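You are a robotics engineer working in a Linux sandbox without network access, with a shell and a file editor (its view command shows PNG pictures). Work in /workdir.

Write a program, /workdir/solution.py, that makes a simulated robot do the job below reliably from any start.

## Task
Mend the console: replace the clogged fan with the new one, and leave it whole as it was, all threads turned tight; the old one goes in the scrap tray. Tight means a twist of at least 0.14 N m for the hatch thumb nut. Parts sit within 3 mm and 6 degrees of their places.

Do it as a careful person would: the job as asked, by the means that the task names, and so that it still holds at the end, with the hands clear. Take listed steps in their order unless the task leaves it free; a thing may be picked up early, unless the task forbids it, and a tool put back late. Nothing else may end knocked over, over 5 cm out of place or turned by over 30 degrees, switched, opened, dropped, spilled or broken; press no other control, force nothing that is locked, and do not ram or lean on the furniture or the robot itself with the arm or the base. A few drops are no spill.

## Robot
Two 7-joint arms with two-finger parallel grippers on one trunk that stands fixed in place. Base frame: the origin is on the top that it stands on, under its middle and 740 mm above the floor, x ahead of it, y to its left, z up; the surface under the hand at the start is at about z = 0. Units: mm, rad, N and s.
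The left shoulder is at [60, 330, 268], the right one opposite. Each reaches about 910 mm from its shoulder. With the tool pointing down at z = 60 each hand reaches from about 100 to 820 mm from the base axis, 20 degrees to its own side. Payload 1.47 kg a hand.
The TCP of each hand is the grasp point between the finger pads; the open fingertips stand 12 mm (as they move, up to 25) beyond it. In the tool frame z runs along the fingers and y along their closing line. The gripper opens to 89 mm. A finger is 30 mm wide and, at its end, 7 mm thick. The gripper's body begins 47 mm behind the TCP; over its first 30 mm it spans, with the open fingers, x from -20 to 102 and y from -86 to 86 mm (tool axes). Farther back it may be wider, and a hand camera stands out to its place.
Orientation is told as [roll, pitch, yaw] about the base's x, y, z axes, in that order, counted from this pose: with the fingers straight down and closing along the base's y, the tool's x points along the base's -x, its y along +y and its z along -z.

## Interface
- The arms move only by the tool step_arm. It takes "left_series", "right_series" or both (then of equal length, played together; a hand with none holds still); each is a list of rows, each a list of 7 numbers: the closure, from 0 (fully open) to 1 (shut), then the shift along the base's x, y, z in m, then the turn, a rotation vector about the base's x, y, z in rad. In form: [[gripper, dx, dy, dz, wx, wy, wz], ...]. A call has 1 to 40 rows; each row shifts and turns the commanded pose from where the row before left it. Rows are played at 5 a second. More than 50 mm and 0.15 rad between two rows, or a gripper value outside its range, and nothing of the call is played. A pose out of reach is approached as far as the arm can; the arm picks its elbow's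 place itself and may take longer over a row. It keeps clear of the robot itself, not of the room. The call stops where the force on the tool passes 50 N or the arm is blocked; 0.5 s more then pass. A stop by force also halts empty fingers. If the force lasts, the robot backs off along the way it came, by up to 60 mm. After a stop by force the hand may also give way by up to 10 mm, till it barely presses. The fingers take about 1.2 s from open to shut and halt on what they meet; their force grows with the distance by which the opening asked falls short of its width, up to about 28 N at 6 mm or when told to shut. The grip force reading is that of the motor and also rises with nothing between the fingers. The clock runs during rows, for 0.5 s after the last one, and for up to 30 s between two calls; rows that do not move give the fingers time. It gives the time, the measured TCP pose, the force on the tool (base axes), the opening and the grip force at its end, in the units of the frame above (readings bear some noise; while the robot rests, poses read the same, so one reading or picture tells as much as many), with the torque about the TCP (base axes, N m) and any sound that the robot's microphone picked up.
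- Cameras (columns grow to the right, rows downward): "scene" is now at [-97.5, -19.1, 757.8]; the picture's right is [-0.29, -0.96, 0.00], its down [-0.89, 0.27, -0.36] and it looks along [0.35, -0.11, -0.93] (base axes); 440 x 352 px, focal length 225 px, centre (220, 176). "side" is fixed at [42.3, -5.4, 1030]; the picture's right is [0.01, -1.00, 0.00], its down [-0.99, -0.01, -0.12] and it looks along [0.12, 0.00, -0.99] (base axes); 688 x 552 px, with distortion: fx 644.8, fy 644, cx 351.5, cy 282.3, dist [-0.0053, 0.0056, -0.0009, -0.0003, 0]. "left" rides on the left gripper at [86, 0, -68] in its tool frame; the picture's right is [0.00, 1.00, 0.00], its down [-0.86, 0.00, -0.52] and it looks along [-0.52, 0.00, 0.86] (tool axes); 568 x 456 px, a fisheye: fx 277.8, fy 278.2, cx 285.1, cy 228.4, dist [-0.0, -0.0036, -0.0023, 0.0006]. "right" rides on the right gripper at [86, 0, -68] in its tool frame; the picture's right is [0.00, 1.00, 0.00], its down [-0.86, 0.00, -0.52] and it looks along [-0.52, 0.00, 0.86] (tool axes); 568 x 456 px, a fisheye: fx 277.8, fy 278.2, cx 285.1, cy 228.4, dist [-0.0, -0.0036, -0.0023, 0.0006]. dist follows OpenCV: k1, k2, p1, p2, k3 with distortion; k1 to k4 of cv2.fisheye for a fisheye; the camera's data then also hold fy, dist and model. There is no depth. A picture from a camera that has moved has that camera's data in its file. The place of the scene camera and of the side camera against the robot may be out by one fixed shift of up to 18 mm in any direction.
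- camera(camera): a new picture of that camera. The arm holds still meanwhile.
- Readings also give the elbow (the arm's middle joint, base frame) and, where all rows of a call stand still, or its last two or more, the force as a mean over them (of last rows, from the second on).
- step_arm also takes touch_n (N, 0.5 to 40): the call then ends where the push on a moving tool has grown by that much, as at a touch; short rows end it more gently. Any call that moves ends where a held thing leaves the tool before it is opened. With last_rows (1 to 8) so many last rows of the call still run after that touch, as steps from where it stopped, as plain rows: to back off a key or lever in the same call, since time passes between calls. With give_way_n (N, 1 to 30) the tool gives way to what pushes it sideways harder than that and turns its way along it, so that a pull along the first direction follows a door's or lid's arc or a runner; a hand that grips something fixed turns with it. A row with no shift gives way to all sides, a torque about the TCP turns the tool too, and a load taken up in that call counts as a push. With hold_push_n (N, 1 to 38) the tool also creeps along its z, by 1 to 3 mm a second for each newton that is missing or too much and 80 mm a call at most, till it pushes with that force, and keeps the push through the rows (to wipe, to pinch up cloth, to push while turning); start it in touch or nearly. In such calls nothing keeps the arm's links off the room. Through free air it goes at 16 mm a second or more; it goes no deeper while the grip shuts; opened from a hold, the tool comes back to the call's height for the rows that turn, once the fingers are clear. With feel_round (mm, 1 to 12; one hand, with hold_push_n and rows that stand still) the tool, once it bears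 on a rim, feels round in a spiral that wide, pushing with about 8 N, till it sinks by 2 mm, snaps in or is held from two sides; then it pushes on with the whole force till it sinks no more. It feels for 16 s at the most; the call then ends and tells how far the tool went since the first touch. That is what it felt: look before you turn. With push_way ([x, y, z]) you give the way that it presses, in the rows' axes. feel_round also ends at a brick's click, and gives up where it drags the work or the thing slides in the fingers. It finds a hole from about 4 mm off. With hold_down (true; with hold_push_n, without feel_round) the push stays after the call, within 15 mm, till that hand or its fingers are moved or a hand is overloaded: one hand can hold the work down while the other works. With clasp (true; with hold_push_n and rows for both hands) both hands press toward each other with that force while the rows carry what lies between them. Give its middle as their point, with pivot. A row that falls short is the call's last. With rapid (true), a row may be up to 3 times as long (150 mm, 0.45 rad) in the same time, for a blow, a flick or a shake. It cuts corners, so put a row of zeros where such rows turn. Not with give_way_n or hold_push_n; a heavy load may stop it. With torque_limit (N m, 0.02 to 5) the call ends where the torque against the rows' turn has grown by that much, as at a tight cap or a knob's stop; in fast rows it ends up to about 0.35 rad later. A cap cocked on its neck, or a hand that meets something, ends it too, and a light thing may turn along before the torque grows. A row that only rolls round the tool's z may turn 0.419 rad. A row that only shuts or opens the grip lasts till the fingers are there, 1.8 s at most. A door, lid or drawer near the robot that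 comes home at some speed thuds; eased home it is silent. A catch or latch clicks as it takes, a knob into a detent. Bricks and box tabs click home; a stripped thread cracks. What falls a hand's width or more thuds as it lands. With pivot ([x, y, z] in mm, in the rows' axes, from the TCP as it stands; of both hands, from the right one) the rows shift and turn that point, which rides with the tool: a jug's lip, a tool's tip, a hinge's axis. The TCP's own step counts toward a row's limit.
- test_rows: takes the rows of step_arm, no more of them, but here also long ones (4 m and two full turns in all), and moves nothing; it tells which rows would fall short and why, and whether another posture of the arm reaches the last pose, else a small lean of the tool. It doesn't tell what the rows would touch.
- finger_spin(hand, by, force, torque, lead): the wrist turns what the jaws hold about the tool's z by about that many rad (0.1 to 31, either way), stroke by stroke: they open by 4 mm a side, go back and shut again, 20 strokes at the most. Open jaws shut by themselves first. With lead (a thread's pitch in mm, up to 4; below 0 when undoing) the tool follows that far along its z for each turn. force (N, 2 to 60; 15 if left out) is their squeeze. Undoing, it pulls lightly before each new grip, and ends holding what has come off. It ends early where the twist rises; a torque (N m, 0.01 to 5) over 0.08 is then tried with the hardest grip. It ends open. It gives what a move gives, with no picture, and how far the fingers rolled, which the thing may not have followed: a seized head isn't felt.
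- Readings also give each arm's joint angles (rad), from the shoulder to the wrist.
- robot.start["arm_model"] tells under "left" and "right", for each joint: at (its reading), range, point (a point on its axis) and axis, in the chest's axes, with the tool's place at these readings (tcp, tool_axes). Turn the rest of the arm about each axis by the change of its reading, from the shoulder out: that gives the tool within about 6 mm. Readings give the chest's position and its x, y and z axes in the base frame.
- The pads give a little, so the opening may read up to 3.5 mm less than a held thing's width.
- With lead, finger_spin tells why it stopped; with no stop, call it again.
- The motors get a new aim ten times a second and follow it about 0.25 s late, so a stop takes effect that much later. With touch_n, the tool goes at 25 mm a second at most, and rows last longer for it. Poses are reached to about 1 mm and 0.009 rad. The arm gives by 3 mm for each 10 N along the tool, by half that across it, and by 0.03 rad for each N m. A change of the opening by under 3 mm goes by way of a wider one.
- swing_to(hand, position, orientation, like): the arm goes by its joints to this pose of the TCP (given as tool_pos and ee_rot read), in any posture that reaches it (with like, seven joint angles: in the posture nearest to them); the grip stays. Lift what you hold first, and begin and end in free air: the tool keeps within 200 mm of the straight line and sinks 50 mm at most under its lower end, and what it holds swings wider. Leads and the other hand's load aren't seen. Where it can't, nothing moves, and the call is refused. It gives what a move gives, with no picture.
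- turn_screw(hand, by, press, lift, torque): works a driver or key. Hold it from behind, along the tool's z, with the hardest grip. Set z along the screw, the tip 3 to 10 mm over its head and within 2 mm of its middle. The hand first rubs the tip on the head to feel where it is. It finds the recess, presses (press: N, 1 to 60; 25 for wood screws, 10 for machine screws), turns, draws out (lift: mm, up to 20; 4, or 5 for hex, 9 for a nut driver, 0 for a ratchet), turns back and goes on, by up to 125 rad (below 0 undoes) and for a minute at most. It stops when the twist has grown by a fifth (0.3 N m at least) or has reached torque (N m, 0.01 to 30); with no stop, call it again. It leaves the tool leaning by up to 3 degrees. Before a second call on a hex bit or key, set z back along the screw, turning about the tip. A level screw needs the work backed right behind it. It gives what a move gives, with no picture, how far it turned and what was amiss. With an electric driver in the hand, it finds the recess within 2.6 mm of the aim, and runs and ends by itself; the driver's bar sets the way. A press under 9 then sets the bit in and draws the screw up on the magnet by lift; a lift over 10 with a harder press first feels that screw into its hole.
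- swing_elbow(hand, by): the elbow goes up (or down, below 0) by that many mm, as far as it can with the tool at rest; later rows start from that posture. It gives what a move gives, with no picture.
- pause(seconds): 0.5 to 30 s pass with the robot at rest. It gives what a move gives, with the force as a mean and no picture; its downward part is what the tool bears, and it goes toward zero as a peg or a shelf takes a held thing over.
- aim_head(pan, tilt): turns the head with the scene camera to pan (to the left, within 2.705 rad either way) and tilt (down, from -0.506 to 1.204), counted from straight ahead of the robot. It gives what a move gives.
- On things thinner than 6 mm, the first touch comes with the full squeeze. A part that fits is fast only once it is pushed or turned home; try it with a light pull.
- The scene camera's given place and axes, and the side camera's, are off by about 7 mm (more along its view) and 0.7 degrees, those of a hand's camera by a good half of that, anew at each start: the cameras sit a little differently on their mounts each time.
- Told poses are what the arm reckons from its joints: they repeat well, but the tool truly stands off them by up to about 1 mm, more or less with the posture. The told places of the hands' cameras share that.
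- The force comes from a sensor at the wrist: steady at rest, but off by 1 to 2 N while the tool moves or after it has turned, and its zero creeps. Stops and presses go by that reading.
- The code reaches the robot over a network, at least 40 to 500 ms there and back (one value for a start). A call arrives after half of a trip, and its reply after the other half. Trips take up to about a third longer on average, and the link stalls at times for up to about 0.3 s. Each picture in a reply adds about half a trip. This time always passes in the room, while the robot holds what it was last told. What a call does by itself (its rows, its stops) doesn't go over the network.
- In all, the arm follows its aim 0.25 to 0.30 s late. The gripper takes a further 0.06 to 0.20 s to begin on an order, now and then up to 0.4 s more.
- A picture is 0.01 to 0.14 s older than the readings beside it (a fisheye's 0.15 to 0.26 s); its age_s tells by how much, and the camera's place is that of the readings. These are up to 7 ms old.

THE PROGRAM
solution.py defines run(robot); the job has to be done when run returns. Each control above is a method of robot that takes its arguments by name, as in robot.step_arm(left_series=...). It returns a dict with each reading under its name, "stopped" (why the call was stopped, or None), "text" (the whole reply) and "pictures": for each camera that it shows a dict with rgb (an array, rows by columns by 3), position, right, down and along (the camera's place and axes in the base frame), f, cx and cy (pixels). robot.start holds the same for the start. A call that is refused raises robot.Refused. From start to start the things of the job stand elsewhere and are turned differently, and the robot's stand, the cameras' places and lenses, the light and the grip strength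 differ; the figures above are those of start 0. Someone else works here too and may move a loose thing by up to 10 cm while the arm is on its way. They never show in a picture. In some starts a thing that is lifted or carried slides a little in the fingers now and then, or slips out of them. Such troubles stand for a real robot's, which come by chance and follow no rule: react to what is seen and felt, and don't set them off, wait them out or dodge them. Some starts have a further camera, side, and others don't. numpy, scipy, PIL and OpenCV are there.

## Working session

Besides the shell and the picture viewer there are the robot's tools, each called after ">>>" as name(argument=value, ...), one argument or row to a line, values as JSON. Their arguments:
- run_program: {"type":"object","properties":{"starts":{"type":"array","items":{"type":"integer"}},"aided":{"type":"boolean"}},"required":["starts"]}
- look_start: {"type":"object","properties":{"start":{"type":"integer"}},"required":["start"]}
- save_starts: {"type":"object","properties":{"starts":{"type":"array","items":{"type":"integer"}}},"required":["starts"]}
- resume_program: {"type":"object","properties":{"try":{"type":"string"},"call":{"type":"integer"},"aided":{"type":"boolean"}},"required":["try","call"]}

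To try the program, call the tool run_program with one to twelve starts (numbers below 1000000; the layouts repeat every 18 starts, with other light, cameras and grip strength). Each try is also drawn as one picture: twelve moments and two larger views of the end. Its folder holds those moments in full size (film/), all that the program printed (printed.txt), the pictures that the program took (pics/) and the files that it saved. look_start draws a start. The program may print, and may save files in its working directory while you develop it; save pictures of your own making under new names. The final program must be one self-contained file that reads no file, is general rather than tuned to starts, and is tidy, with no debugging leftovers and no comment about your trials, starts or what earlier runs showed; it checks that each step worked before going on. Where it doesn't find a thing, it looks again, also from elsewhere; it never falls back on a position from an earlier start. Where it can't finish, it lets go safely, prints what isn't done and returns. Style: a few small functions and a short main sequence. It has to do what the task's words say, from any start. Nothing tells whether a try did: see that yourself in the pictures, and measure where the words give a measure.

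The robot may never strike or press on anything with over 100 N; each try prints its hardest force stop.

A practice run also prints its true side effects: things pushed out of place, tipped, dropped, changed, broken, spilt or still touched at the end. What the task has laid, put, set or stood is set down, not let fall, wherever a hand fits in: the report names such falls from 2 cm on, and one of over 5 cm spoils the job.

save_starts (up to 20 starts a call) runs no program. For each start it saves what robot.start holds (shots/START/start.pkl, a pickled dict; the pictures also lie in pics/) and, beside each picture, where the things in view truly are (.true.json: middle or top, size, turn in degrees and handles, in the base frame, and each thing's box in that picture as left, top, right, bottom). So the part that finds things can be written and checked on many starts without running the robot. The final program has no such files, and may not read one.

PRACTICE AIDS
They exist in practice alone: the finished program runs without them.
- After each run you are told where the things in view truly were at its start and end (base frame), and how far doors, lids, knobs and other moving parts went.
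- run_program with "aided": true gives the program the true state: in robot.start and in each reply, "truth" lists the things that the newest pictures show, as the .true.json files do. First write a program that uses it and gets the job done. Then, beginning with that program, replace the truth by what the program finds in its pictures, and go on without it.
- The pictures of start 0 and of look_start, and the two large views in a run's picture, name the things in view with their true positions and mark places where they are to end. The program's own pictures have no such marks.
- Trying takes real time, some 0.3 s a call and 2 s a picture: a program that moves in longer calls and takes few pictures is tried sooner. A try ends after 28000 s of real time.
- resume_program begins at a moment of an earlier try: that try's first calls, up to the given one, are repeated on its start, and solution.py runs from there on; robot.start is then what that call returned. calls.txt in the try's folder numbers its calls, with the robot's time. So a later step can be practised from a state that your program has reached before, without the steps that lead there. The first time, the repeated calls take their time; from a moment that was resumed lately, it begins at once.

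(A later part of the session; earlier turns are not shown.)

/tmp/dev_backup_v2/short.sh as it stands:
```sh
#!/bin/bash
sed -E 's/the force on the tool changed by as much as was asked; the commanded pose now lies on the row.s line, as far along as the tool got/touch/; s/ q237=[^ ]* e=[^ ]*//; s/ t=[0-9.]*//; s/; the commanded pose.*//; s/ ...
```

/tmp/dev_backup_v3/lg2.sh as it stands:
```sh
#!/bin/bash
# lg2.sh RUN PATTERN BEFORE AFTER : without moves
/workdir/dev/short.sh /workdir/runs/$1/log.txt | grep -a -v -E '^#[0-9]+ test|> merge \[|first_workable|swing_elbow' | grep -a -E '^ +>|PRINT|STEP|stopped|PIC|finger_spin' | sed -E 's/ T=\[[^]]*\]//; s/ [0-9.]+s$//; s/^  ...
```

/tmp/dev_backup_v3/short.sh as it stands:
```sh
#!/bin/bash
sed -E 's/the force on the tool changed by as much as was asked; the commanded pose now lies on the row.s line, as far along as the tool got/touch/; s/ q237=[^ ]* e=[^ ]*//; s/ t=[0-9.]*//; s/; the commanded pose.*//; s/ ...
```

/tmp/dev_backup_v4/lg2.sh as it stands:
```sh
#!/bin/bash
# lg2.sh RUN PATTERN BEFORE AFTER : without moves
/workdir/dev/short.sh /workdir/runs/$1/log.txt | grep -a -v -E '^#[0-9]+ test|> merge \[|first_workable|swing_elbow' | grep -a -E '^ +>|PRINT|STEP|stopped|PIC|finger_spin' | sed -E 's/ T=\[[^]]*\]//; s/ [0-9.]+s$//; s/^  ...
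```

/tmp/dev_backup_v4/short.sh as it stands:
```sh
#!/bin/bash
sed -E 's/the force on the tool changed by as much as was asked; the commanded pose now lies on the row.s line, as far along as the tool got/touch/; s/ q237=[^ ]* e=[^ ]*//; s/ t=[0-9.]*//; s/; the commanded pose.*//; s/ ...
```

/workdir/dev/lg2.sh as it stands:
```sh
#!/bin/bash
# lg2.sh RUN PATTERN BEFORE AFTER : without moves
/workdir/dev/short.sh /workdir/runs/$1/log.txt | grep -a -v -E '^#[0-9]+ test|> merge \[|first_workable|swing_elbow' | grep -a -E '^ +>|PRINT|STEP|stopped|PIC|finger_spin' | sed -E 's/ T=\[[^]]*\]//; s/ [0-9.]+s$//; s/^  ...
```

View /workdir/pics/leaf2.png

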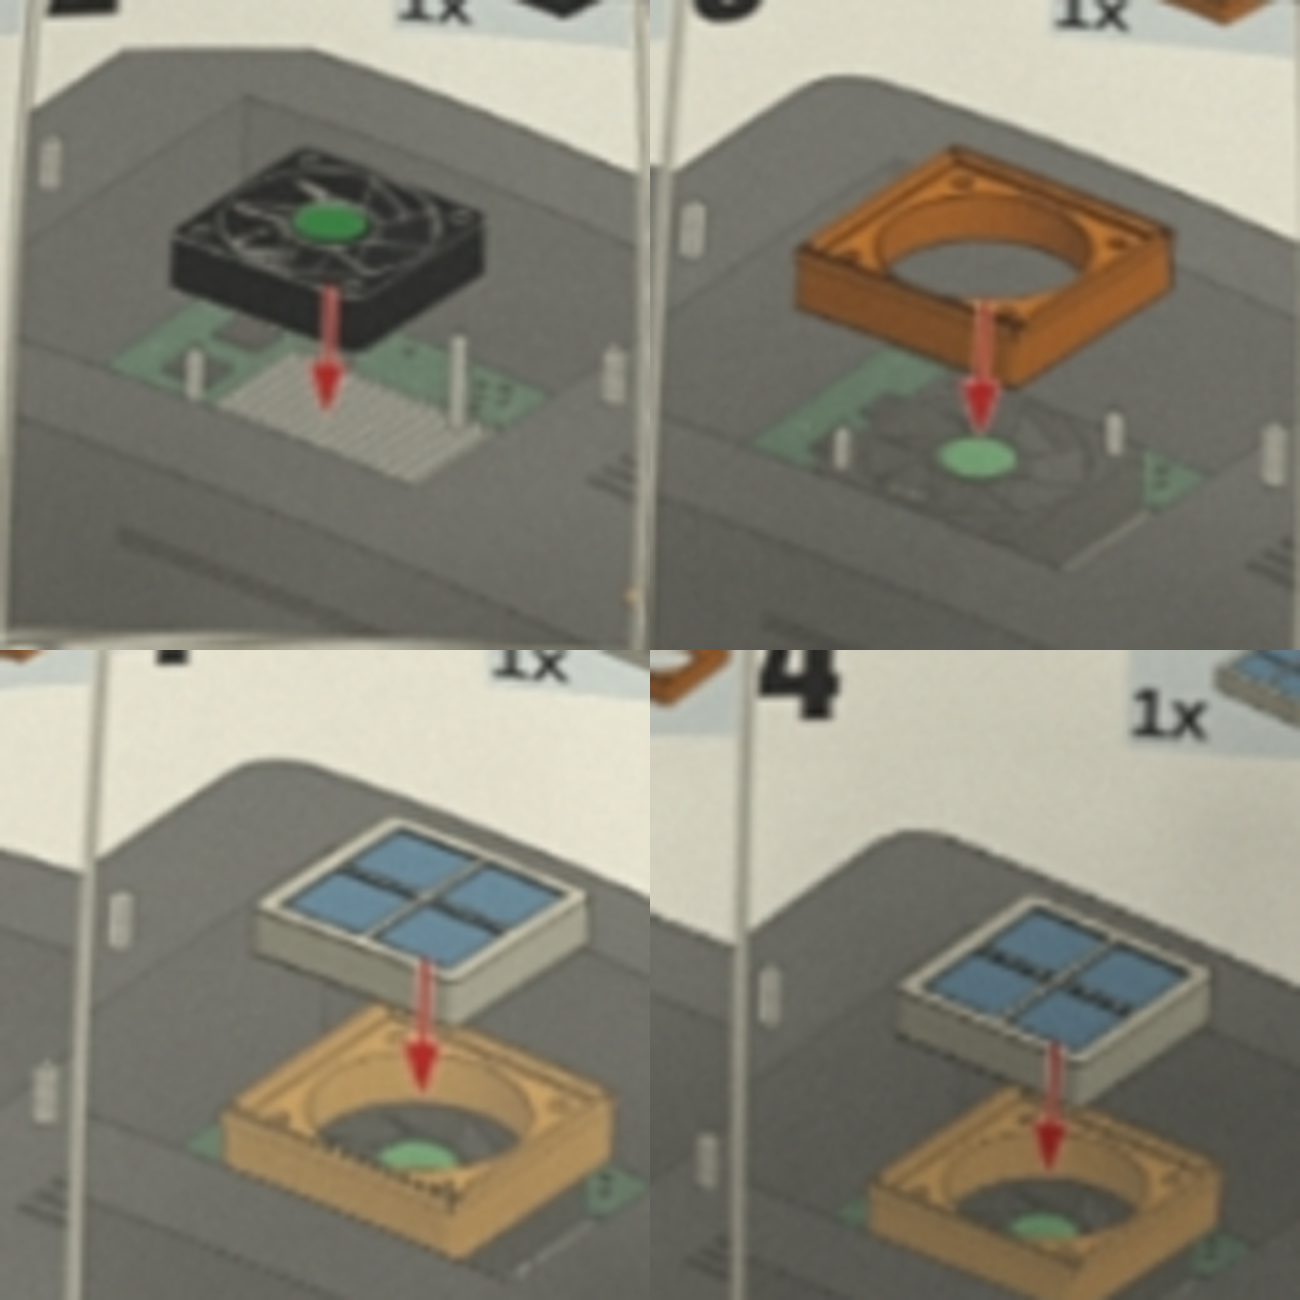

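View /workdir/pics/leaf.png

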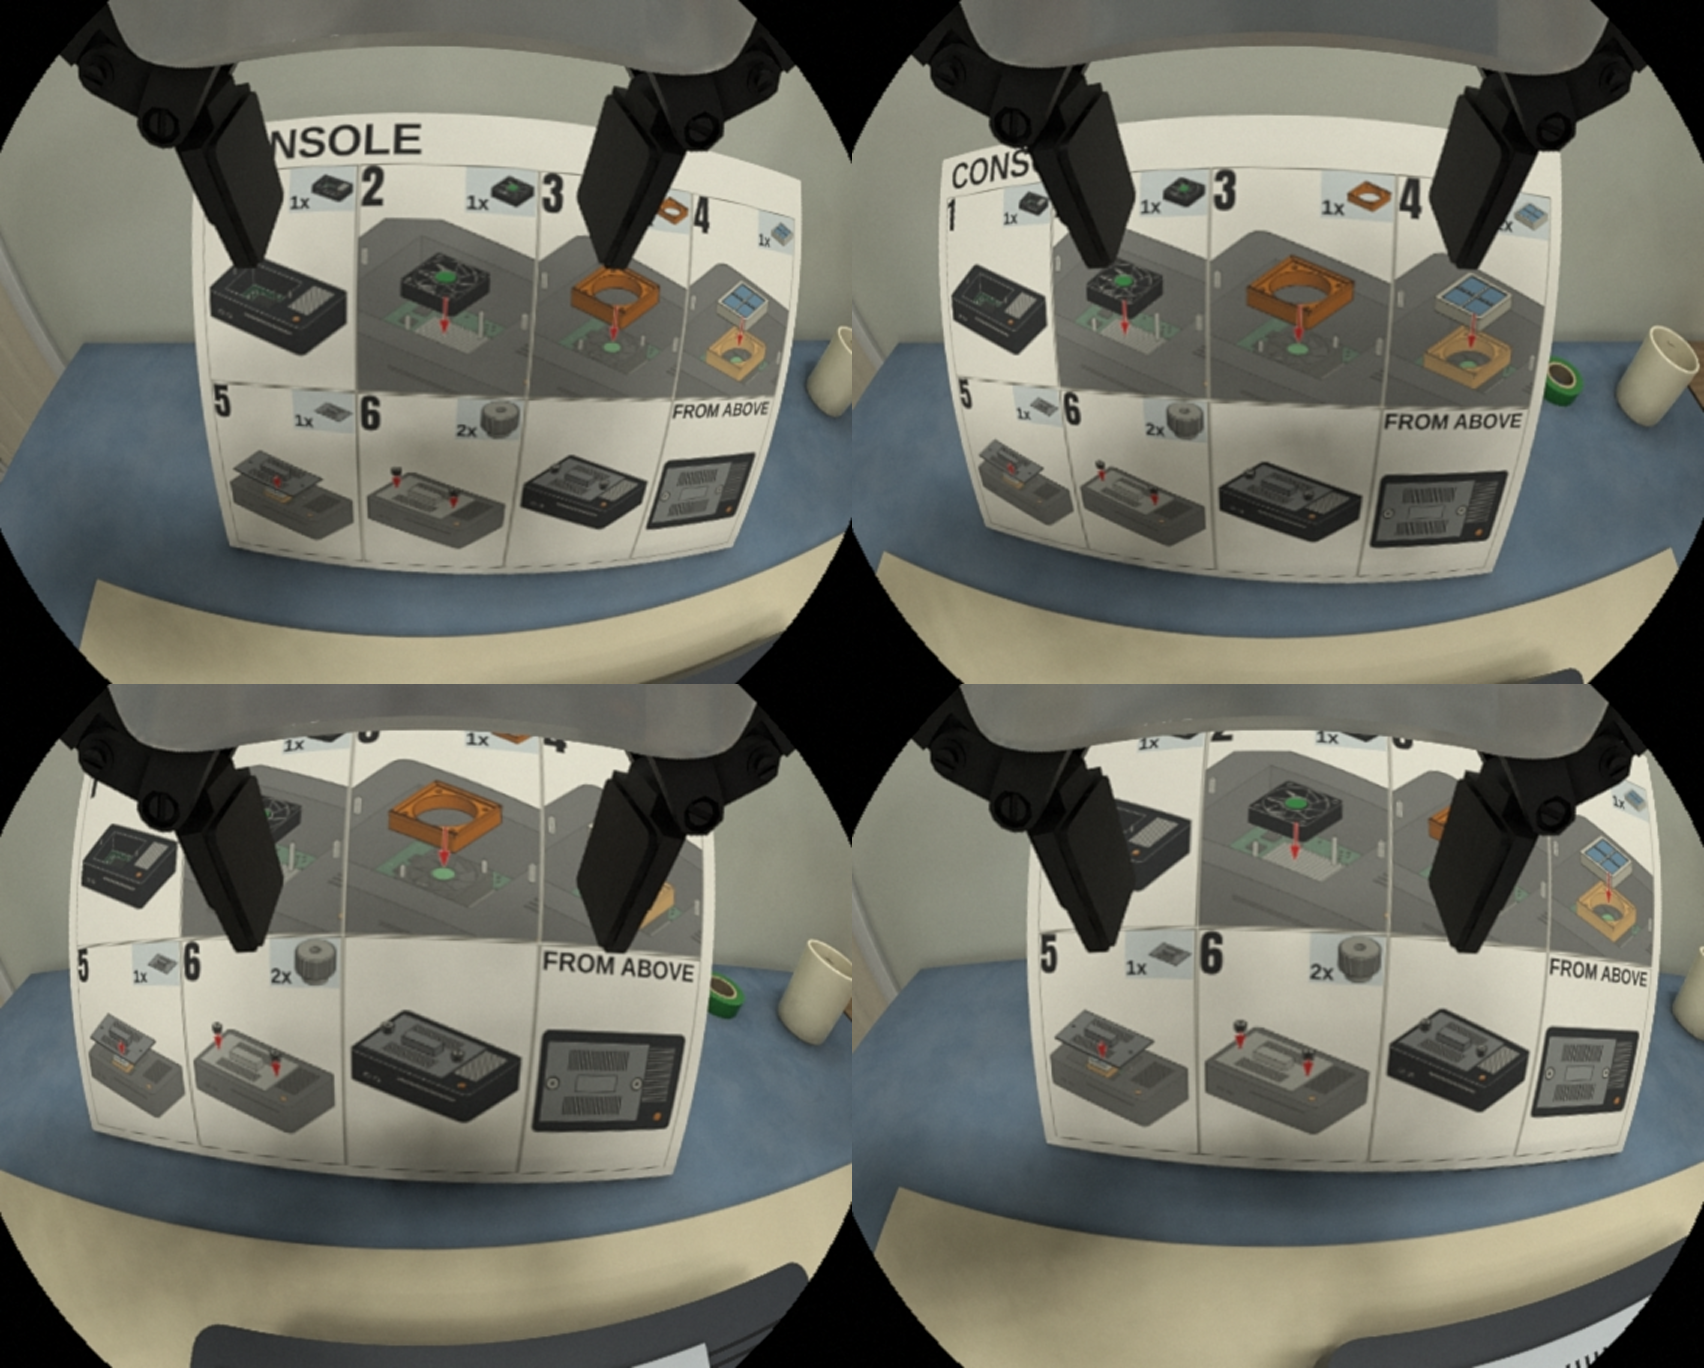

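>>> run_program(
  starts=[112,113,114,115,116,117,118,119,120,121,122,123],
)

```text
start 112: the program ran to its end; ended at 1465 s after 337 calls; force stops 0; side effects: none; picture: runs/033_start112/film.png
truly, at the start (base frame, mm): new fan middle [222.0, 192.0, 14.0], turned -61.0 degrees; service hatch middle [287.0, 45.0, 83.0], turned -90.0 degrees; hatch thumb nut middle [287.0, 120.0, 85.0], turned -90.0 degrees; hatch thumb nut middle [287.0, -30.0, 85.0], turned -90.0 degrees; scrap tray top [257.0, -225.0, 10.0], turned -90.0 degrees; console leaflet middle [583.0, 130.0, 133.0], turned -93.0 degrees; game console middle [287.0, 15.0, 47.0], turned -90.0 degrees; scrap tray middle [257.0, -225.0, 20.0], turned -90.0 degrees; beige kit board middle [312.0, 60.0, 3.0], turned -90.0 degrees; insulating tape middle [660.0, -260.0, 10.0], turned -90.0 degrees; mug middle [630.0, -400.0, 48.0], turned -50.0 degrees
truly, at the end (base frame, mm): new fan middle [287.0, 45.0, 42.0], turned -90.0 degrees; service hatch middle [286.0, 44.0, 83.0], turned -90.0 degrees; hatch thumb nut middle [287.0, 120.0, 85.0], turned -115.0 degrees; hatch thumb nut middle [287.0, -30.0, 85.0], turned -25.0 degrees; clogged fan middle [258.0, -227.0, 18.0], turned -90.0 degrees; scrap tray top [257.0, -225.0, 10.0], turned -90.0 degrees; game console middle [287.0, 15.0, 47.0], turned -90.0 degrees; beige kit board middle [312.0, 60.0, 3.0], turned -90.0 degrees; console leaflet middle [583.0, 130.0, 133.0], turned -93.0 degrees; scrap tray middle [257.0, -225.0, 20.0], turned -90.0 degrees
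The console is mended.

start 113: the program ran to its end; ended at 1369 s after 336 calls; force stops 0; side effects: none; picture: runs/033_start113/film.png
truly, at the start (base frame, mm): new fan middle [259.0, 246.0, 14.0], turned -171.0 degrees; service hatch middle [287.0, -5.0, 83.0], turned -90.0 degrees; hatch thumb nut middle [287.0, 70.0, 85.0], turned -90.0 degrees; hatch thumb nut middle [287.0, -80.0, 85.0], turned -90.0 degrees; scrap tray top [257.0, -275.0, 10.0], turned -90.0 degrees; console leaflet middle [555.0, -44.0, 133.0], turned -87.0 degrees; beige kit board middle [312.0, 10.0, 3.0], turned -90.0 degrees; game console middle [287.0, -35.0, 47.0], turned -90.0 degrees; scrap tray middle [257.0, -275.0, 20.0], turned -90.0 degrees
truly, at the end (base frame, mm): new fan middle [285.0, -5.0, 42.0], turned -179.0 degrees; service hatch middle [285.0, -4.0, 83.0], turned -90.0 degrees; hatch thumb nut middle [285.0, 71.0, 85.0], turned -100.0 degrees; hatch thumb nut middle [286.0, -79.0, 85.0], turned 43.0 degrees; clogged fan middle [257.0, -276.0, 18.0], turned -90.0 degrees; scrap tray top [257.0, -275.0, 10.0], turned -90.0 degrees; game console middle [286.0, -34.0, 47.0], turned -90.0 degrees; beige kit board middle [312.0, 10.0, 3.0], turned -90.0 degrees; console leaflet middle [555.0, -44.0, 133.0], turned -87.0 degrees
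The console is mended.

start 114: the program ran to its end; ended at 1303 s after 358 calls; force stops 0; side effects: none; picture: runs/033_start114/film.png
truly, at the start (base frame, mm): new fan middle [356.0, 287.0, 14.0], turned 179.0 degrees; service hatch middle [287.0, 145.0, 83.0], turned -90.0 degrees; hatch thumb nut middle [287.0, 220.0, 85.0], turned -90.0 degrees; hatch thumb nut middle [287.0, 70.0, 85.0], turned -90.0 degrees; scrap tray top [257.0, -125.0, 10.0], turned -90.0 degrees; console leaflet middle [575.0, 104.0, 133.0], turned -88.0 degrees; game console middle [287.0, 115.0, 47.0], turned -90.0 degrees; beige kit board middle [312.0, 160.0, 3.0], turned -90.0 degrees; scrap tray middle [257.0, -125.0, 20.0], turned -90.0 degrees; insulating tape middle [660.0, -160.0, 10.0], turned -90.0 degrees; mug middle [630.0, -300.0, 48.0], turned -50.0 degrees
truly, at the end (base frame, mm): new fan middle [286.0, 146.0, 42.0], turned -180.0 degrees; service hatch middle [287.0, 146.0, 83.0], turned -90.0 degrees; hatch thumb nut middle [286.0, 220.0, 85.0], turned -10.0 degrees; hatch thumb nut middle [287.0, 70.0, 85.0], turned 55.0 degrees; clogged fan middle [257.0, -126.0, 18.0], turned -90.0 degrees; scrap tray top [257.0, -125.0, 10.0], turned -90.0 degrees; game console middle [287.0, 115.0, 47.0], turned -90.0 degrees; beige kit board middle [312.0, 160.0, 3.0], turned -90.0 degrees; console leaflet middle [575.0, 104.0, 133.0], turned -88.0 degrees; scrap tray middle [257.0, -125.0, 20.0], turned -90.0 degrees
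Trying again: the arm was stopped: stopped in row 19 (left hand): the held thing left the tool; the commanded pose is now the measured one.
The console is mended.

start 115: the program ran to its end; ended at 1353 s after 360 calls; force stops 0; side effects: none; picture: runs/033_start115/film.png
truly, at the start (base frame, mm): new fan middle [199.0, 243.0, 14.0], turned -121.0 degrees; service hatch middle [287.0, -5.0, 83.0], turned -90.0 degrees; hatch thumb nut middle [287.0, 70.0, 85.0], turned -90.0 degrees; hatch thumb nut middle [287.0, -80.0, 85.0], turned -90.0 degrees; scrap tray top [257.0, -275.0, 10.0], turned -90.0 degrees; game console middle [287.0, -35.0, 47.0], turned -90.0 degrees; beige kit board middle [312.0, 10.0, 3.0], turned -90.0 degrees; scrap tray middle [257.0, -275.0, 20.0], turned -90.0 degrees; console leaflet middle [577.0, 131.0, 133.0], turned -81.0 degrees; insulating tape middle [660.0, -310.0, 10.0], turned -90.0 degrees; mug middle [630.0, -450.0, 48.0], turned -50.0 degrees
truly, at the end (base frame, mm): new fan middle [287.0, -5.0, 42.0], turned -90.0 degrees; service hatch middle [286.0, -5.0, 83.0], turned -90.0 degrees; hatch thumb nut middle [287.0, 70.0, 85.0], turned 48.0 degrees; hatch thumb nut middle [287.0, -80.0, 85.0], turned 37.0 degrees; clogged fan middle [257.0, -276.0, 18.0], turned -90.0 degrees; scrap tray top [257.0, -275.0, 10.0], turned -90.0 degrees; game console middle [287.0, -35.0, 47.0], turned -90.0 degrees; beige kit board middle [312.0, 10.0, 3.0], turned -90.0 degrees; console leaflet middle [577.0, 131.0, 133.0], turned -81.0 degrees
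The console is mended.

start 116: the program ran to its end; ended at 1396 s after 357 calls; force stops 0; side effects: none; picture: runs/033_start116/film.png
truly, at the start (base frame, mm): new fan middle [274.0, 227.0, 14.0], turned -45.0 degrees; service hatch middle [287.0, 45.0, 83.0], turned -90.0 degrees; hatch thumb nut middle [287.0, 120.0, 85.0], turned -90.0 degrees; hatch thumb nut middle [287.0, -30.0, 85.0], turned -90.0 degrees; scrap tray top [257.0, -225.0, 10.0], turned -90.0 degrees; game console middle [287.0, 15.0, 47.0], turned -90.0 degrees; scrap tray middle [257.0, -225.0, 20.0], turned -90.0 degrees; beige kit board middle [312.0, 60.0, 3.0], turned -90.0 degrees; console leaflet middle [622.0, 97.0, 133.0], turned -92.0 degrees; insulating tape middle [660.0, -260.0, 10.0], turned -90.0 degrees
truly, at the end (base frame, mm): new fan middle [287.0, 45.0, 42.0], turned 0.0 degrees; service hatch middle [287.0, 45.0, 83.0], turned -91.0 degrees; hatch thumb nut middle [287.0, 120.0, 85.0], turned -125.0 degrees; hatch thumb nut middle [287.0, -30.0, 85.0], turned 58.0 degrees; clogged fan middle [257.0, -227.0, 18.0], turned -90.0 degrees; scrap tray top [257.0, -225.0, 10.0], turned -90.0 degrees; game console middle [287.0, 15.0, 47.0], turned -90.0 degrees; beige kit board middle [312.0, 60.0, 3.0], turned -90.0 degrees; console leaflet middle [622.0, 97.0, 133.0], turned -92.0 degrees; scrap tray middle [257.0, -225.0, 20.0], turned -90.0 degrees
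Trying again: the arm was stopped: stopped in row 11 (left hand): the held thing left the tool; the commanded pose is now the measured one.
The console is mended.

start 117: the program ran to its end; ended at 2173 s after 635 calls; force stops 0; side effects: none; picture: runs/033_start117/film.png
truly, at the start (base frame, mm): new fan middle [182.0, 228.0, 12.0], turned -177.0 degrees; service hatch middle [287.0, -5.0, 83.0], turned -90.0 degrees; hatch thumb nut middle [287.0, 70.0, 85.0], turned -90.0 degrees; hatch thumb nut middle [287.0, -80.0, 85.0], turned -90.0 degrees; scrap tray top [257.0, -275.0, 10.0], turned -90.0 degrees; scrap tray middle [257.0, -275.0, 20.0], turned -90.0 degrees; game console middle [287.0, -35.0, 47.0], turned -90.0 degrees; console leaflet middle [579.0, 27.0, 133.0], turned -81.0 degrees; beige kit board middle [312.0, 10.0, 3.0], turned -90.0 degrees; insulating tape middle [660.0, -310.0, 10.0], turned -90.0 degrees; mug middle [630.0, -450.0, 48.0], turned -50.0 degrees
truly, at the end (base frame, mm): new fan middle [287.0, -5.0, 42.0], turned -180.0 degrees; service hatch middle [286.0, -6.0, 84.0], turned -90.0 degrees; hatch thumb nut middle [336.0, -130.0, 83.0], turned 101.0 degrees; hatch thumb nut middle [286.0, -131.0, 83.0], turned 90.0 degrees; clogged fan middle [257.0, -276.0, 18.0], turned -90.0 degrees; scrap tray top [257.0, -275.0, 10.0], turned -90.0 degrees; game console middle [287.0, -35.0, 47.0], turned -90.0 degrees; beige kit board middle [312.0, 10.0, 3.0], turned -90.0 degrees; scrap tray middle [257.0, -275.0, 20.0], turned -90.0 degrees; console leaflet middle [579.0, 27.0, 133.0], turned -81.0 degrees; insulating tape middle [660.0, -310.0, 10.0], turned -90.0 degrees; mug middle [630.0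, -450.0, 48.0], turned -50.0 degrees
Trying again: the dust filter is no longer where it was.
Trying again: the dust filter does not sit right.
Trying again: the thumb nut sits badly in the fingers.
Trying again: the thumb nut sits badly in the fingers.
Trying again: the thumb nut sits badly in the fingers.
Trying again: the thumb nut sits badly in the fingers.
Trying again: the thumb nut sits badly in the fingers.
Trying again: the thumb nut sits badly in the fingers.
Trying again: the thumb nut sits badly in the fingers.
Stopped, as it went wrong too often. Not done: put the thumb nut in its place; put the thumb nut in its place; see that the clogged fan is still in the tray.

start 118: the program ran to its end; ended at 1362 s after 349 calls; force stops 0; side effects: none; picture: runs/033_start118/film.png
truly, at the start (base frame, mm): new fan middle [262.0, 239.0, 14.0], turned -97.0 degrees; service hatch middle [237.0, 45.0, 83.0], turned -90.0 degrees; hatch thumb nut middle [237.0, 120.0, 85.0], turned -90.0 degrees; hatch thumb nut middle [237.0, -30.0, 85.0], turned -90.0 degrees; scrap tray top [207.0, -225.0, 10.0], turned -90.0 degrees; console leaflet middle [537.0, 82.0, 133.0], turned -98.0 degrees; game console middle [237.0, 15.0, 47.0], turned -90.0 degrees; insulating tape middle [610.0, -260.0, 10.0], turned -90.0 degrees; beige kit board middle [262.0, 60.0, 3.0], turned -90.0 degrees; scrap tray middle [207.0, -225.0, 20.0], turned -90.0 degrees; mug middle [580.0, -400.0, 48.0], turned -50.0 degrees
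truly, at the end (base frame, mm): new fan middle [236.0, 45.0, 42.0], turned -90.0 degrees; service hatch middle [236.0, 45.0, 83.0], turned -90.0 degrees; hatch thumb nut middle [236.0, 120.0, 85.0], turned -61.0 degrees; hatch thumb nut middle [237.0, -30.0, 85.0], turned 62.0 degrees; clogged fan middle [208.0, -226.0, 18.0], turned -90.0 degrees; scrap tray top [207.0, -225.0, 10.0], turned -90.0 degrees; game console middle [236.0, 15.0, 47.0], turned -90.0 degrees; beige kit board middle [262.0, 60.0, 3.0], turned -90.0 degrees; console leaflet middle [537.0, 82.0, 133.0], turned -98.0 degrees; scrap tray middle [207.0, -225.0, 20.0], turned -90.0 degrees
The console is mended.

start 119: the program ran to its end; ended at 1375 s after 363 calls; force stops 0; side effects: none; picture: runs/033_start119/film.png
truly, at the start (base frame, mm): new fan middle [191.0, 273.0, 14.0], turned 124.0 degrees; service hatch middle [237.0, 45.0, 83.0], turned -90.0 degrees; hatch thumb nut middle [237.0, 120.0, 85.0], turned -90.0 degrees; hatch thumb nut middle [237.0, -30.0, 85.0], turned -90.0 degrees; scrap tray top [207.0, -225.0, 10.0], turned -90.0 degrees; console leaflet middle [537.0, 55.0, 133.0], turned -94.0 degrees; game console middle [237.0, 15.0, 47.0], turned -90.0 degrees; beige kit board middle [262.0, 60.0, 3.0], turned -90.0 degrees; scrap tray middle [207.0, -225.0, 20.0], turned -90.0 degrees
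truly, at the end (base frame, mm): new fan middle [237.0, 45.0, 42.0], turned 90.0 degrees; service hatch middle [237.0, 46.0, 83.0], turned -91.0 degrees; hatch thumb nut middle [237.0, 120.0, 85.0], turned -74.0 degrees; hatch thumb nut middle [237.0, -30.0, 85.0], turned -20.0 degrees; clogged fan middle [207.0, -224.0, 18.0], turned -90.0 degrees; scrap tray top [207.0, -225.0, 10.0], turned -90.0 degrees; game console middle [237.0, 15.0, 47.0], turned -90.0 degrees; beige kit board middle [262.0, 60.0, 3.0], turned -90.0 degrees; console leaflet middle [537.0, 55.0, 133.0], turned -94.0 degrees; scrap tray middle [207.0, -225.0, 20.0], turned -90.0 degrees
The console is mended.

start 120: the program ran to its end; ended at 1644 s after 341 calls; force stops 0; side effects: none; picture: runs/033_start120/film.png
truly, at the start (base frame, mm): new fan middle [305.0, 318.0, 14.0], turned 70.0 degrees; service hatch middle [287.0, 95.0, 83.0], turned -90.0 degrees; hatch thumb nut middle [287.0, 170.0, 85.0], turned -90.0 degrees; hatch thumb nut middle [287.0, 20.0, 85.0], turned -90.0 degrees; scrap tray top [257.0, -175.0, 10.0], turned -90.0 degrees; console leaflet middle [597.0, 118.0, 133.0], turned -90.0 degrees; beige kit board middle [312.0, 110.0, 3.0], turned -90.0 degrees; game console middle [287.0, 65.0, 47.0], turned -90.0 degrees; scrap tray middle [257.0, -175.0, 20.0], turned -90.0 degrees; insulating tape middle [660.0, -210.0, 10.0], turned -90.0 degrees
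truly, at the end (base frame, mm): new fan middle [287.0, 95.0, 42.0], turned 90.0 degrees; service hatch middle [288.0, 95.0, 83.0], turned -90.0 degrees; hatch thumb nut middle [287.0, 170.0, 85.0], turned -24.0 degrees; hatch thumb nut middle [287.0, 20.0, 85.0], turned 31.0 degrees; clogged fan middle [258.0, -176.0, 18.0], turned -90.0 degrees; scrap tray top [257.0, -175.0, 10.0], turned -90.0 degrees; game console middle [287.0, 65.0, 47.0], turned -90.0 degrees; beige kit board middle [312.0, 110.0, 3.0], turned -90.0 degrees; console leaflet middle [597.0, 118.0, 133.0], turned -90.0 degrees; scrap tray middle [257.0, -175.0, 20.0], turned -90.0 degrees
The console is mended.

start 121: the program ran to its end; ended at 1552 s after 340 calls; force stops 0; side effects: none; picture: runs/033_start121/film.png
truly, at the start (base frame, mm): new fan middle [270.0, 218.0, 14.0], turned -13.0 degrees; service hatch middle [287.0, -5.0, 83.0], turned -90.0 degrees; hatch thumb nut middle [287.0, 70.0, 85.0], turned -90.0 degrees; hatch thumb nut middle [287.0, -80.0, 85.0], turned -90.0 degrees; scrap tray top [257.0, -275.0, 10.0], turned -90.0 degrees; console leaflet middle [565.0, 87.0, 133.0], turned -96.0 degrees; game console middle [287.0, -35.0, 47.0], turned -90.0 degrees; beige kit board middle [312.0, 10.0, 3.0], turned -90.0 degrees; scrap tray middle [257.0, -275.0, 20.0], turned -90.0 degrees
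truly, at the end (base frame, mm): new fan middle [287.0, -5.0, 42.0], turned 0.0 degrees; service hatch middle [287.0, -5.0, 83.0], turned -90.0 degrees; hatch thumb nut middle [287.0, 70.0, 85.0], turned -82.0 degrees; hatch thumb nut middle [287.0, -80.0, 85.0], turned 40.0 degrees; clogged fan middle [257.0, -276.0, 18.0], turned -91.0 degrees; scrap tray top [257.0, -275.0, 10.0], turned -90.0 degrees; game console middle [287.0, -35.0, 47.0], turned -90.0 degrees; beige kit board middle [312.0, 10.0, 3.0], turned -90.0 degrees; console leaflet middle [565.0, 87.0, 133.0], turned -96.0 degrees
The console is mended.

start 122: the program ran to its end; ended at 1431 s after 362 calls; force stops 0; side effects: none; picture: runs/033_start122/film.png
truly, at the start (base frame, mm): new fan middle [210.0, 262.0, 14.0], turned -3.0 degrees; service hatch middle [237.0, 45.0, 83.0], turned -90.0 degrees; hatch thumb nut middle [237.0, 120.0, 85.0], turned -90.0 degrees; hatch thumb nut middle [237.0, -30.0, 85.0], turned -90.0 degrees; scrap tray top [207.0, -225.0, 10.0], turned -90.0 degrees; console leaflet middle [509.0, 36.0, 133.0], turned -90.0 degrees; game console middle [237.0, 15.0, 47.0], turned -90.0 degrees; scrap tray middle [207.0, -225.0, 20.0], turned -90.0 degrees; beige kit board middle [262.0, 60.0, 3.0], turned -90.0 degrees
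truly, at the end (base frame, mm): new fan middle [237.0, 45.0, 42.0], turned 0.0 degrees; service hatch middle [237.0, 45.0, 83.0], turned -90.0 degrees; hatch thumb nut middle [237.0, 121.0, 85.0], turned -120.0 degrees; hatch thumb nut middle [237.0, -29.0, 85.0], turned -21.0 degrees; clogged fan middle [207.0, -226.0, 18.0], turned -90.0 degrees; scrap tray top [207.0, -225.0, 10.0], turned -90.0 degrees; game console middle [237.0, 16.0, 47.0], turned -90.0 degrees; console leaflet middle [509.0, 36.0, 133.0], turned -90.0 degrees; beige kit board middle [262.0, 60.0, 3.0], turned -90.0 degrees; scrap tray middle [207.0, -225.0, 20.0], turned -90.0 degrees
The console is mended.

start 123: the program ran to its end; ended at 1354 s after 368 calls; force stops 0; side effects: none; picture: runs/033_start123/film.png
truly, at the start (base frame, mm): new fan middle [147.0, 224.0, 14.0], turned 177.0 degrees; service hatch middle [237.0, 45.0, 83.0], turned -90.0 degrees; hatch thumb nut middle [237.0, 120.0, 85.0], turned -90.0 degrees; hatch thumb nut middle [237.0, -30.0, 85.0], turned -90.0 degrees; scrap tray top [207.0, -225.0, 10.0], turned -90.0 degrees; game console middle [237.0, 15.0, 47.0], turned -90.0 degrees; console leaflet middle [540.0, 169.0, 133.0], turned -97.0 degrees; beige kit board middle [262.0, 60.0, 3.0], turned -90.0 degrees; scrap tray middle [207.0, -225.0, 20.0], turned -90.0 degrees; insulating tape middle [610.0, -260.0, 10.0], turned -90.0 degrees; mug middle [580.0, -400.0, 48.0], turned -50.0 degrees
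truly, at the end (base frame, mm): new fan middle [237.0, 45.0, 42.0], turned -180.0 degrees; service hatch middle [238.0, 45.0, 83.0], turned -90.0 degrees; hatch thumb nut middle [237.0, 120.0, 85.0], turned 41.0 degrees; hatch thumb nut middle [237.0, -30.0, 85.0], turned -11.0 degrees; clogged fan middle [208.0, -226.0, 18.0], turned -90.0 degrees; scrap tray top [207.0, -225.0, 10.0], turned -90.0 degrees; game console middle [237.0, 15.0, 47.0], turned -90.0 degrees; beige kit board middle [262.0, 60.0, 3.0], turned -90.0 degrees; console leaflet middle [540.0, 169.0, 133.0], turned -97.0 degrees; scrap tray middle [207.0, -225.0, 20.0], turned -90.0 degrees
The console is mended.
```

```bash
cd /workdir/dev; ./lg2.sh 033_start117 'sits badly' 14 16 190; echo ......; grep -a 'best_of' ../runs/033_start117/log.txt | tr '\n' ' '; echo; ./lg2.sh 033_start117 'filter is no longer' 8 34 190
```

```text
locate hatch [286.2 -5.6 73.6] yaw 90.2 tilt 0.0 
confirm console 0.84 moved [0.1 0. ] 
is_home hatch True [-0.3 0.1 -0.0] yaw 0.1 tilt 0.0
=== STEP put_in_place thumb nut t 1195.8
#337 sight hatch 0.57 [286.3 -5.5 74.4] yaw 90.4 tilt 0.5
#339 sight hatch 0.83 [286.0 -5.7 73.9] yaw 90.2 tilt 0.3
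locate hatch [286.1 -5.7 73.6] yaw 90.3 tilt 0.0 
#341 #343 #345 sight thumb nut 0.76 [339.2 -131.7 78.6] yaw 90.4 tilt 0.0
#347 sight thumb nut 0.66 [336.3 -135.1 80.4] yaw 90.3 tilt 0.0
locate thumb nut [336.3 -130.8 73.7] yaw 90.4 tilt 0.0 
is_home thumb nut False [-200.4 -49.6 -3.0] yaw 0.1 tilt 0.0
plan_grasp [336.3 -130.8 100.2] yaw -149.6 tilt 0.0 roll 1.56
#350 confirm thumb nut 0.80 moved [-0.1 -0.1] 
#357 best_of 0.47
PRINT Trying again: the thumb nut sits badly in the fingers.
#361 l 12r c1.00 d=[-0.0,0.5,-28.2] {'touch_n': 4} p=[335.4,-130.9,100.6] r=[0.0,0.002,-2.609] F=[0.2,-0.2,0.6] w=22.1 | stopped in row 11: touch
#365 sight hatch NOT SEEN 
#367 sight hatch 0.80 [286.0 -6.1 75.1] yaw 90.1 tilt 0.6
#369 sight hatch 0.82 [286.2 -5.9 74.2] yaw 90.3 tilt 0.4
#371 sight hatch NOT SEEN 
#373 sight hatch 0.86 [285.8 -5.9 74.5] yaw 90.2 tilt 0.5
#375 sight hatch 0.79 [286.1 -5.8 74.4] yaw 90.2 tilt 0.4
#377 sight hatch 0.83 [286.1 -5.7 74.2] yaw 90.2 tilt 0.4
locate hatch [286.2 -5.8 73.6] yaw 90.2 tilt 0.0 
#379 #381 #383 #386 candidates at [ 197. -250.] 0.35 t49 [294.8 -190.2 6.0] yaw -90.0 ; 0.34 t180 [265.8 -264.2 25.0] yaw 0.0 ; 0.34 t180 [265.8 -264.2 25.0] yaw 0.0
#388 #390 candidates at [ 336. -130.] 0.81 t0 [336.0 -130.2 74.0] yaw 0.0 ; 0.64 t180 [336.0 -130.2 74.0] yaw 0.0 ; 0.30 t90 [277.0 -193.2 6.0] yaw -90.0
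find_nut True t0 [336.0 -130.2 74.0] yaw 0.0 TRUE []
#392 sight thumb nut 0.88 [338.3 -131.3 77.1] yaw -0.0 tilt 0.0
#394 sight thumb nut 0.54 [336.3 -135.3 81.0] yaw 0.2 tilt 0.0
locate thumb nut [336.5 -130.7 73.7] yaw 0.1 tilt 0.0 
is_home thumb nut False [-200.1 -49.8 -3.0] yaw -90.1 tilt 0.0
......
   > best_of 0.82 0.2s    > best_of 0.78 0.2s    > best_of 0.89 0.1s    > best_of 0.60 0.2s    > best_of 0.65 0.2s    > best_of 0.89 0.1s    > best_of 0.72 0.2s    > best_of 0.47 0.1s    > best_of 0.47 0.1s    > best_of 0.47 0.1s    > best_of 0.42 0.1s    > best_of 0.41 0.1s    > best_of 0.47 0.1s    > best_of 0.44 0.1s 
#99 confirm hatch 0.83 moved [0.1 0. ] 
#106 l 12r c1.00 d=[-0.1,-0.5,-28.2] {'touch_n': 4} p=[323.9,190.3,35.4] r=[0.0,0.001,-3.138] F=[0.4,0.2,-0.7] w=28.0 | stopped in row 10: touch
=== STEP set_aside dust filter t 634.4
#110 sight dust filter 0.95 [285.7 -5.0 58.6] yaw 0.1 tilt 0.4
#112 sight dust filter 0.87 [286.5 -3.4 57.7] yaw 1.0 tilt 1.7
locate dust filter [286.9 -5.6 61.0] yaw 0.5 tilt 0.0 
plan_grasp [286.9 -5.6 89.1] yaw 90.5 tilt 0.0 roll -0.59
#115 confirm dust filter 0.49 moved [0.7 0.9] 
PRINT Trying again: the dust filter is no longer where it was.
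#119 sight dust filter 0.91 [286.1 -5.0 59.5] yaw 0.2 tilt 0.3
#121 sight dust filter 0.72 [286.6 -1.8 56.7] yaw 0.1 tilt 2.8
locate dust filter [286.7 -5.2 61.0] yaw 0.3 tilt 0.0 
plan_grasp [286.7 -5.2 89.1] yaw -179.7 tilt 0.0 roll 0.98
#124 confirm dust filter 0.88 moved [ 0.6 -0. ] 
#132 l 12r c1.00 d=[0.5,0.0,-28.0] {'touch_n': 4} p=[366.5,-219.6,34.7] r=[0.004,-0.003,1.579] F=[-0.1,0.3,0.4] w=50.1 | stopped in row 11: touch
=== STEP set_aside air duct t 681.0
#136 sight air duct 0.96 [286.7 -5.2 49.3] yaw 0.2 tilt 0.5
#138 sight air duct 0.93 [286.6 -5.3 49.2] yaw 0.2 tilt 1.0
locate air duct [286.6 -5.2 49.0] yaw 0.2 tilt 0.0 
plan_grasp [286.6 -5.2 72.6] yaw 90.2 tilt 0.0 roll -0.59
#141 confirm air duct 0.92 moved [-0.   0.2] 
#148 l 11r c1.00 d=[0.4,-0.9,-27.4] {'touch_n': 4} p=[302.2,309.5,33.8] r=[0.002,0.0,1.578] F=[0.3,0.0,-0.2] w=56.8 | stopped in row 8: touch
=== STEP put_in_place clogged fan t 711.6
#153 sight scrap tray 0.97 [256.3 -274.8 5.8] yaw 0.2 tilt 0.0
#156 sight scrap tray 0.93 [256.8 -274.8 5.8] yaw 0.1 tilt 0.0
locate scrap tray [256.5 -274.8 5.8] yaw 0.2 tilt 0.0 
#158 sight clogged fan 0.84 [286.2 -5.3 33.6] yaw 0.1 tilt 0.3
#160 sight clogged fan 0.81 [286.7 -5.2 34.3] yaw 0.1 tilt 0.5
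locate clogged fan [286.8 -5.6 34.0] yaw 0.2 tilt 0.0 
is_home clogged fan False [31.2 269.1 24.2] yaw -0.0 tilt 0.0
plan_grasp [286.8 -5.6 58.6] yaw 90.2 tilt 0.0 roll -0.59
#163 confirm clogged fan 0.88 moved [0.  0.4] 
#170 best_of 0.82
measure_hold [0.1 0.0 -25.7] yaw -90.0 tilt 0.0 
confirm scrap tray 0.96 moved [-0.2 -0.1] 
line_up [256.3 -274.9 9.8] yaw 0.2 tilt 0.0
#171 l 29r c1.00 d=[0.1,-0.5,-68.5] {'touch_n': 4} p=[256.2,-274.9,35.8] r=[0.0,-0.003,1.576] F=[0.2,-0.1,0.8] w=50.1 | stopped in row 29: touch
#176 sight clogged fan 0.91 [256.2 -276.5 9.4] yaw 0.4 tilt 0.2
#178 sight clogged fan 0.85 [256.7 -276.4 10.1] yaw 0.4 tilt 0.4
locate clogged fan [256.7 -276.9 9.8] yaw 0.4 tilt 0.0 
confirm scrap tray 0.97 moved [0.5 0. ] 
is_home clogged fan True [-0.1 -2.0 0.0] yaw 0.2 tilt 0.0
=== STEP put_in_place new fan t 764.5
```

```bash
cd /workdir/dev; python3 audit.py 033 | grep -v '^-home z'; for s in 114 116; do echo "--- $s"; ./lg2.sh 033_start$s 'Trying again' 3 10 170; done
```

```text
-home xy air duct                          n= 12 med -0.20  worst -0.50(117) -0.45(114) -0.32(115)
-home xy clogged fan                       n= 23 med -1.14  worst -2.00(117) -1.92(112) -1.88(112)
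-home xy dust filter                       n= 12 med -0.42  worst -0.85(120) -0.64(113) -0.61(118)
-home xy hatch                             n= 12 med -0.54  worst -1.71(112) -1.20(114) -1.08(120)
-home xy new fan                           n= 12 med -0.36  worst -1.02(117) -0.61(120) -0.58(119)
-home xy thumb nut                         n= 22 med -0.98  worst -1.33(121) -1.30(121) -1.28(112)
-mount res                                 n= 12 med -0.12  worst -0.20(117) -0.13(116) -0.13(120)
confirm air duct | air duct                n= 24 med 0.96  worst 0.88(123) 0.92(117) 0.92(123)
confirm clogged fan | clogged fan          n= 12 med 0.89  worst 0.85(116) 0.86(119) 0.88(113)
confirm console | air duct                 n= 24 med 0.93  worst 0.74(117) 0.86(112) 0.87(113)
confirm console | dust filter              n= 26 med 0.90  worst 0.78(117) 0.79(117) 0.82(117)
confirm console | hatch                    n= 14 med 0.89  worst 0.80(120) 0.82(113) 0.84(116)
confirm console | new fan                  n= 24 med 0.92  worst 0.73(117) 0.86(113) 0.87(120)
confirm dust filter | dust filter          n= 28 med 0.98  worst 0.49(117) 0.62(117) 0.82(117)
confirm hatch | hatch                      n= 24 med 0.92  worst 0.69(117) 0.83(117) 0.85(114)
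confirm hatch | thumb nut                  n= 44 med 0.96  worst 0.89(112) 0.90(113) 0.90(114)
confirm new fan | new fan                  n= 17 med 0.99  worst 0.84(114) 0.94(112) 0.96(113)
confirm scrap tray | clogged fan           n= 24 med 0.95  worst 0.85(121) 0.88(120) 0.89(116)
confirm thumb nut | thumb nut              n= 53 med 0.84  worst 0.64(116) 0.73(116) 0.73(117)
hold air duct                              n= 12 med 0.95  worst 0.89(117) 0.91(113) 0.93(116)
hold clogged fan                           n= 12 med 0.82  worst 0.75(114) 0.76(115) 0.77(116)
hold dust filter                           n= 14 med 0.96  worst 0.60(117) 0.65(117) 0.89(117)
hold hatch                                 n= 12 med 0.96  worst 0.72(117) 0.80(122) 0.94(118)
hold new fan                               n= 12 med 0.79  worst 0.68(114) 0.75(113) 0.76(121)
hold thumb nut                             n= 29 med 0.92  worst 0.41(117) 0.42(117) 0.44(117)
mergefail put_in_place dust filter         n=  1 med 0.00  worst 0.00(116)
mergefail put_in_place thumb nut           n=  3 med 0.00  worst 0.00(117) 0.00(117) 0.00(123)
mergefail set_aside dust filter            n=  1 med 0.00  worst 0.00(114)
notseen board (survey)                     n=  1 med 0.00  worst 0.00(117)
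notseen hatch                              n= 11 med 0.00  worst 0.00(117) 0.00(117) 0.00(117)
notseen hatch (survey)                     n=  2 med 0.00  worst 0.00(117) 0.00(122)
notseen scrap tray (survey)                n=  9 med 0.00  worst 0.00(113) 0.00(115) 0.00(117)
notseen thumb nut                          n=  2 med 0.00  worst 0.00(117) 0.00(117)
sight air duct                             n= 72 med 0.96  worst 0.77(122) 0.77(123) 0.79(115)
sight board (survey)                       n= 12 med 0.96  worst 0.77(117) 0.90(115) 0.92(123)
sight clogged fan                          n= 70 med 0.89  worst 0.81(117) 0.83(113) 0.83(113)
sight console                              n=100 med 0.89  worst 0.72(117) 0.74(117) 0.76(117)
sight dust filter                          n= 84 med 0.98  worst 0.51(117) 0.53(117) 0.66(117)
sight hatch                                n=146 med 0.89  worst 0.53(117) 0.53(117) 0.55(117)
sight hatch (survey)                       n= 72 med 0.97  worst 0.62(117) 0.77(117) 0.77(117)
sight new fan                              n= 58 med 0.95  worst 0.68(117) 0.69(112) 0.74(114)
sight new fan (survey)                     n= 36 med 0.97  worst 0.88(114) 0.88(117) 0.89(112)
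sight scrap tray                           n= 46 med 0.96  worst 0.84(113) 0.87(116) 0.88(113)
sight scrap tray (survey)                  n= 36 med 0.97  worst 0.86(113) 0.90(116) 0.90(116)
sight thumb nut                            n=155 med 0.89  worst 0.54(117) 0.54(117) 0.54(117)
--- 114
plan_grasp [286.9 144.8 89.1] yaw 179.9 tilt 0.0 roll 0.68
#99 confirm dust filter 0.98 moved [ 0.3 -0.2] 
#105 l 20r c1.00 d=[82.0,-216.0,-63.4]  p=[369.9,-71.7,55.6] r=[0.0,0.004,1.564] F=[0.1,-0.1,-0.3] w=39.1 | stopped in row 19: the held thing left the tool
PRINT Trying again: the arm was stopped: stopped in row 19: the held thing left the tool
#109 sight dust filter 0.75 [330.8 33.4 62.0] yaw 0.2 tilt 0.7
#111 sight dust filter 0.98 [375.0 -70.2 5.5] yaw 0.6 tilt 0.5
merge None
#113 sight dust filter 0.98 [375.5 -70.8 6.0] yaw 0.6 tilt 0.3
locate dust filter [375.0 -70.4 6.4] yaw 0.5 tilt 0.0 
plan_grasp [375.0 -70.4 34.5] yaw 90.5 tilt 0.0 roll -0.66
#116 confirm dust filter 0.98 moved [-0.  -0.6] 
#123 l 12r c1.00 d=[-0.3,0.2,-28.3] {'touch_n': 4} p=[380.2,-71.1,34.4] r=[0.0,-0.002,1.564] F=[0.0,0.3,0.2] w=50.0 | stopped in row 10: touch
=== STEP set_aside air duct t 560.0
#127 sight air duct 0.96 [286.6 144.6 49.2] yaw -0.1 tilt 0.1
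--- 116
plan_grasp [362.3 198.4 33.9] yaw 89.8 tilt 0.0 roll -1.16
#214 confirm dust filter 0.98 moved [ 0.5 -0.6] 
#220 l 13r c1.00 d=[-75.4,-152.9,49.2]  p=[286.7,45.3,131.8] r=[0.0,-0.003,1.571] F=[-0.1,-0.6,-0.3] w=7.7 | stopped in row 11: the held thing left the tool
PRINT Trying again: the arm was stopped: stopped in row 11: the held thing left the tool
#224 sight console 0.90 [287.4 44.8 6.1] yaw -0.1 tilt 0.0
#226 sight console 0.88 [287.1 44.8 6.1] yaw -0.1 tilt 0.0
locate console [287.2 44.8 6.1] yaw -0.1 tilt 0.0 
#228 sight dust filter 0.83 [310.3 89.6 90.3] yaw 0.4 tilt 2.2
#230 sight dust filter 0.98 [302.5 47.8 64.4] yaw -1.7 tilt 0.1
merge None
#232 sight dust filter 0.98 [302.3 47.6 64.3] yaw -1.7 tilt 0.1
locate dust filter [302.6 47.6 64.7] yaw -1.7 tilt 0.3 
is_home dust filter False [15.4 2.9 3.6] yaw -1.6 tilt 0.3
plan_grasp [302.5 47.7 92.8] yaw 88.3 tilt 0.3 roll -0.74
```

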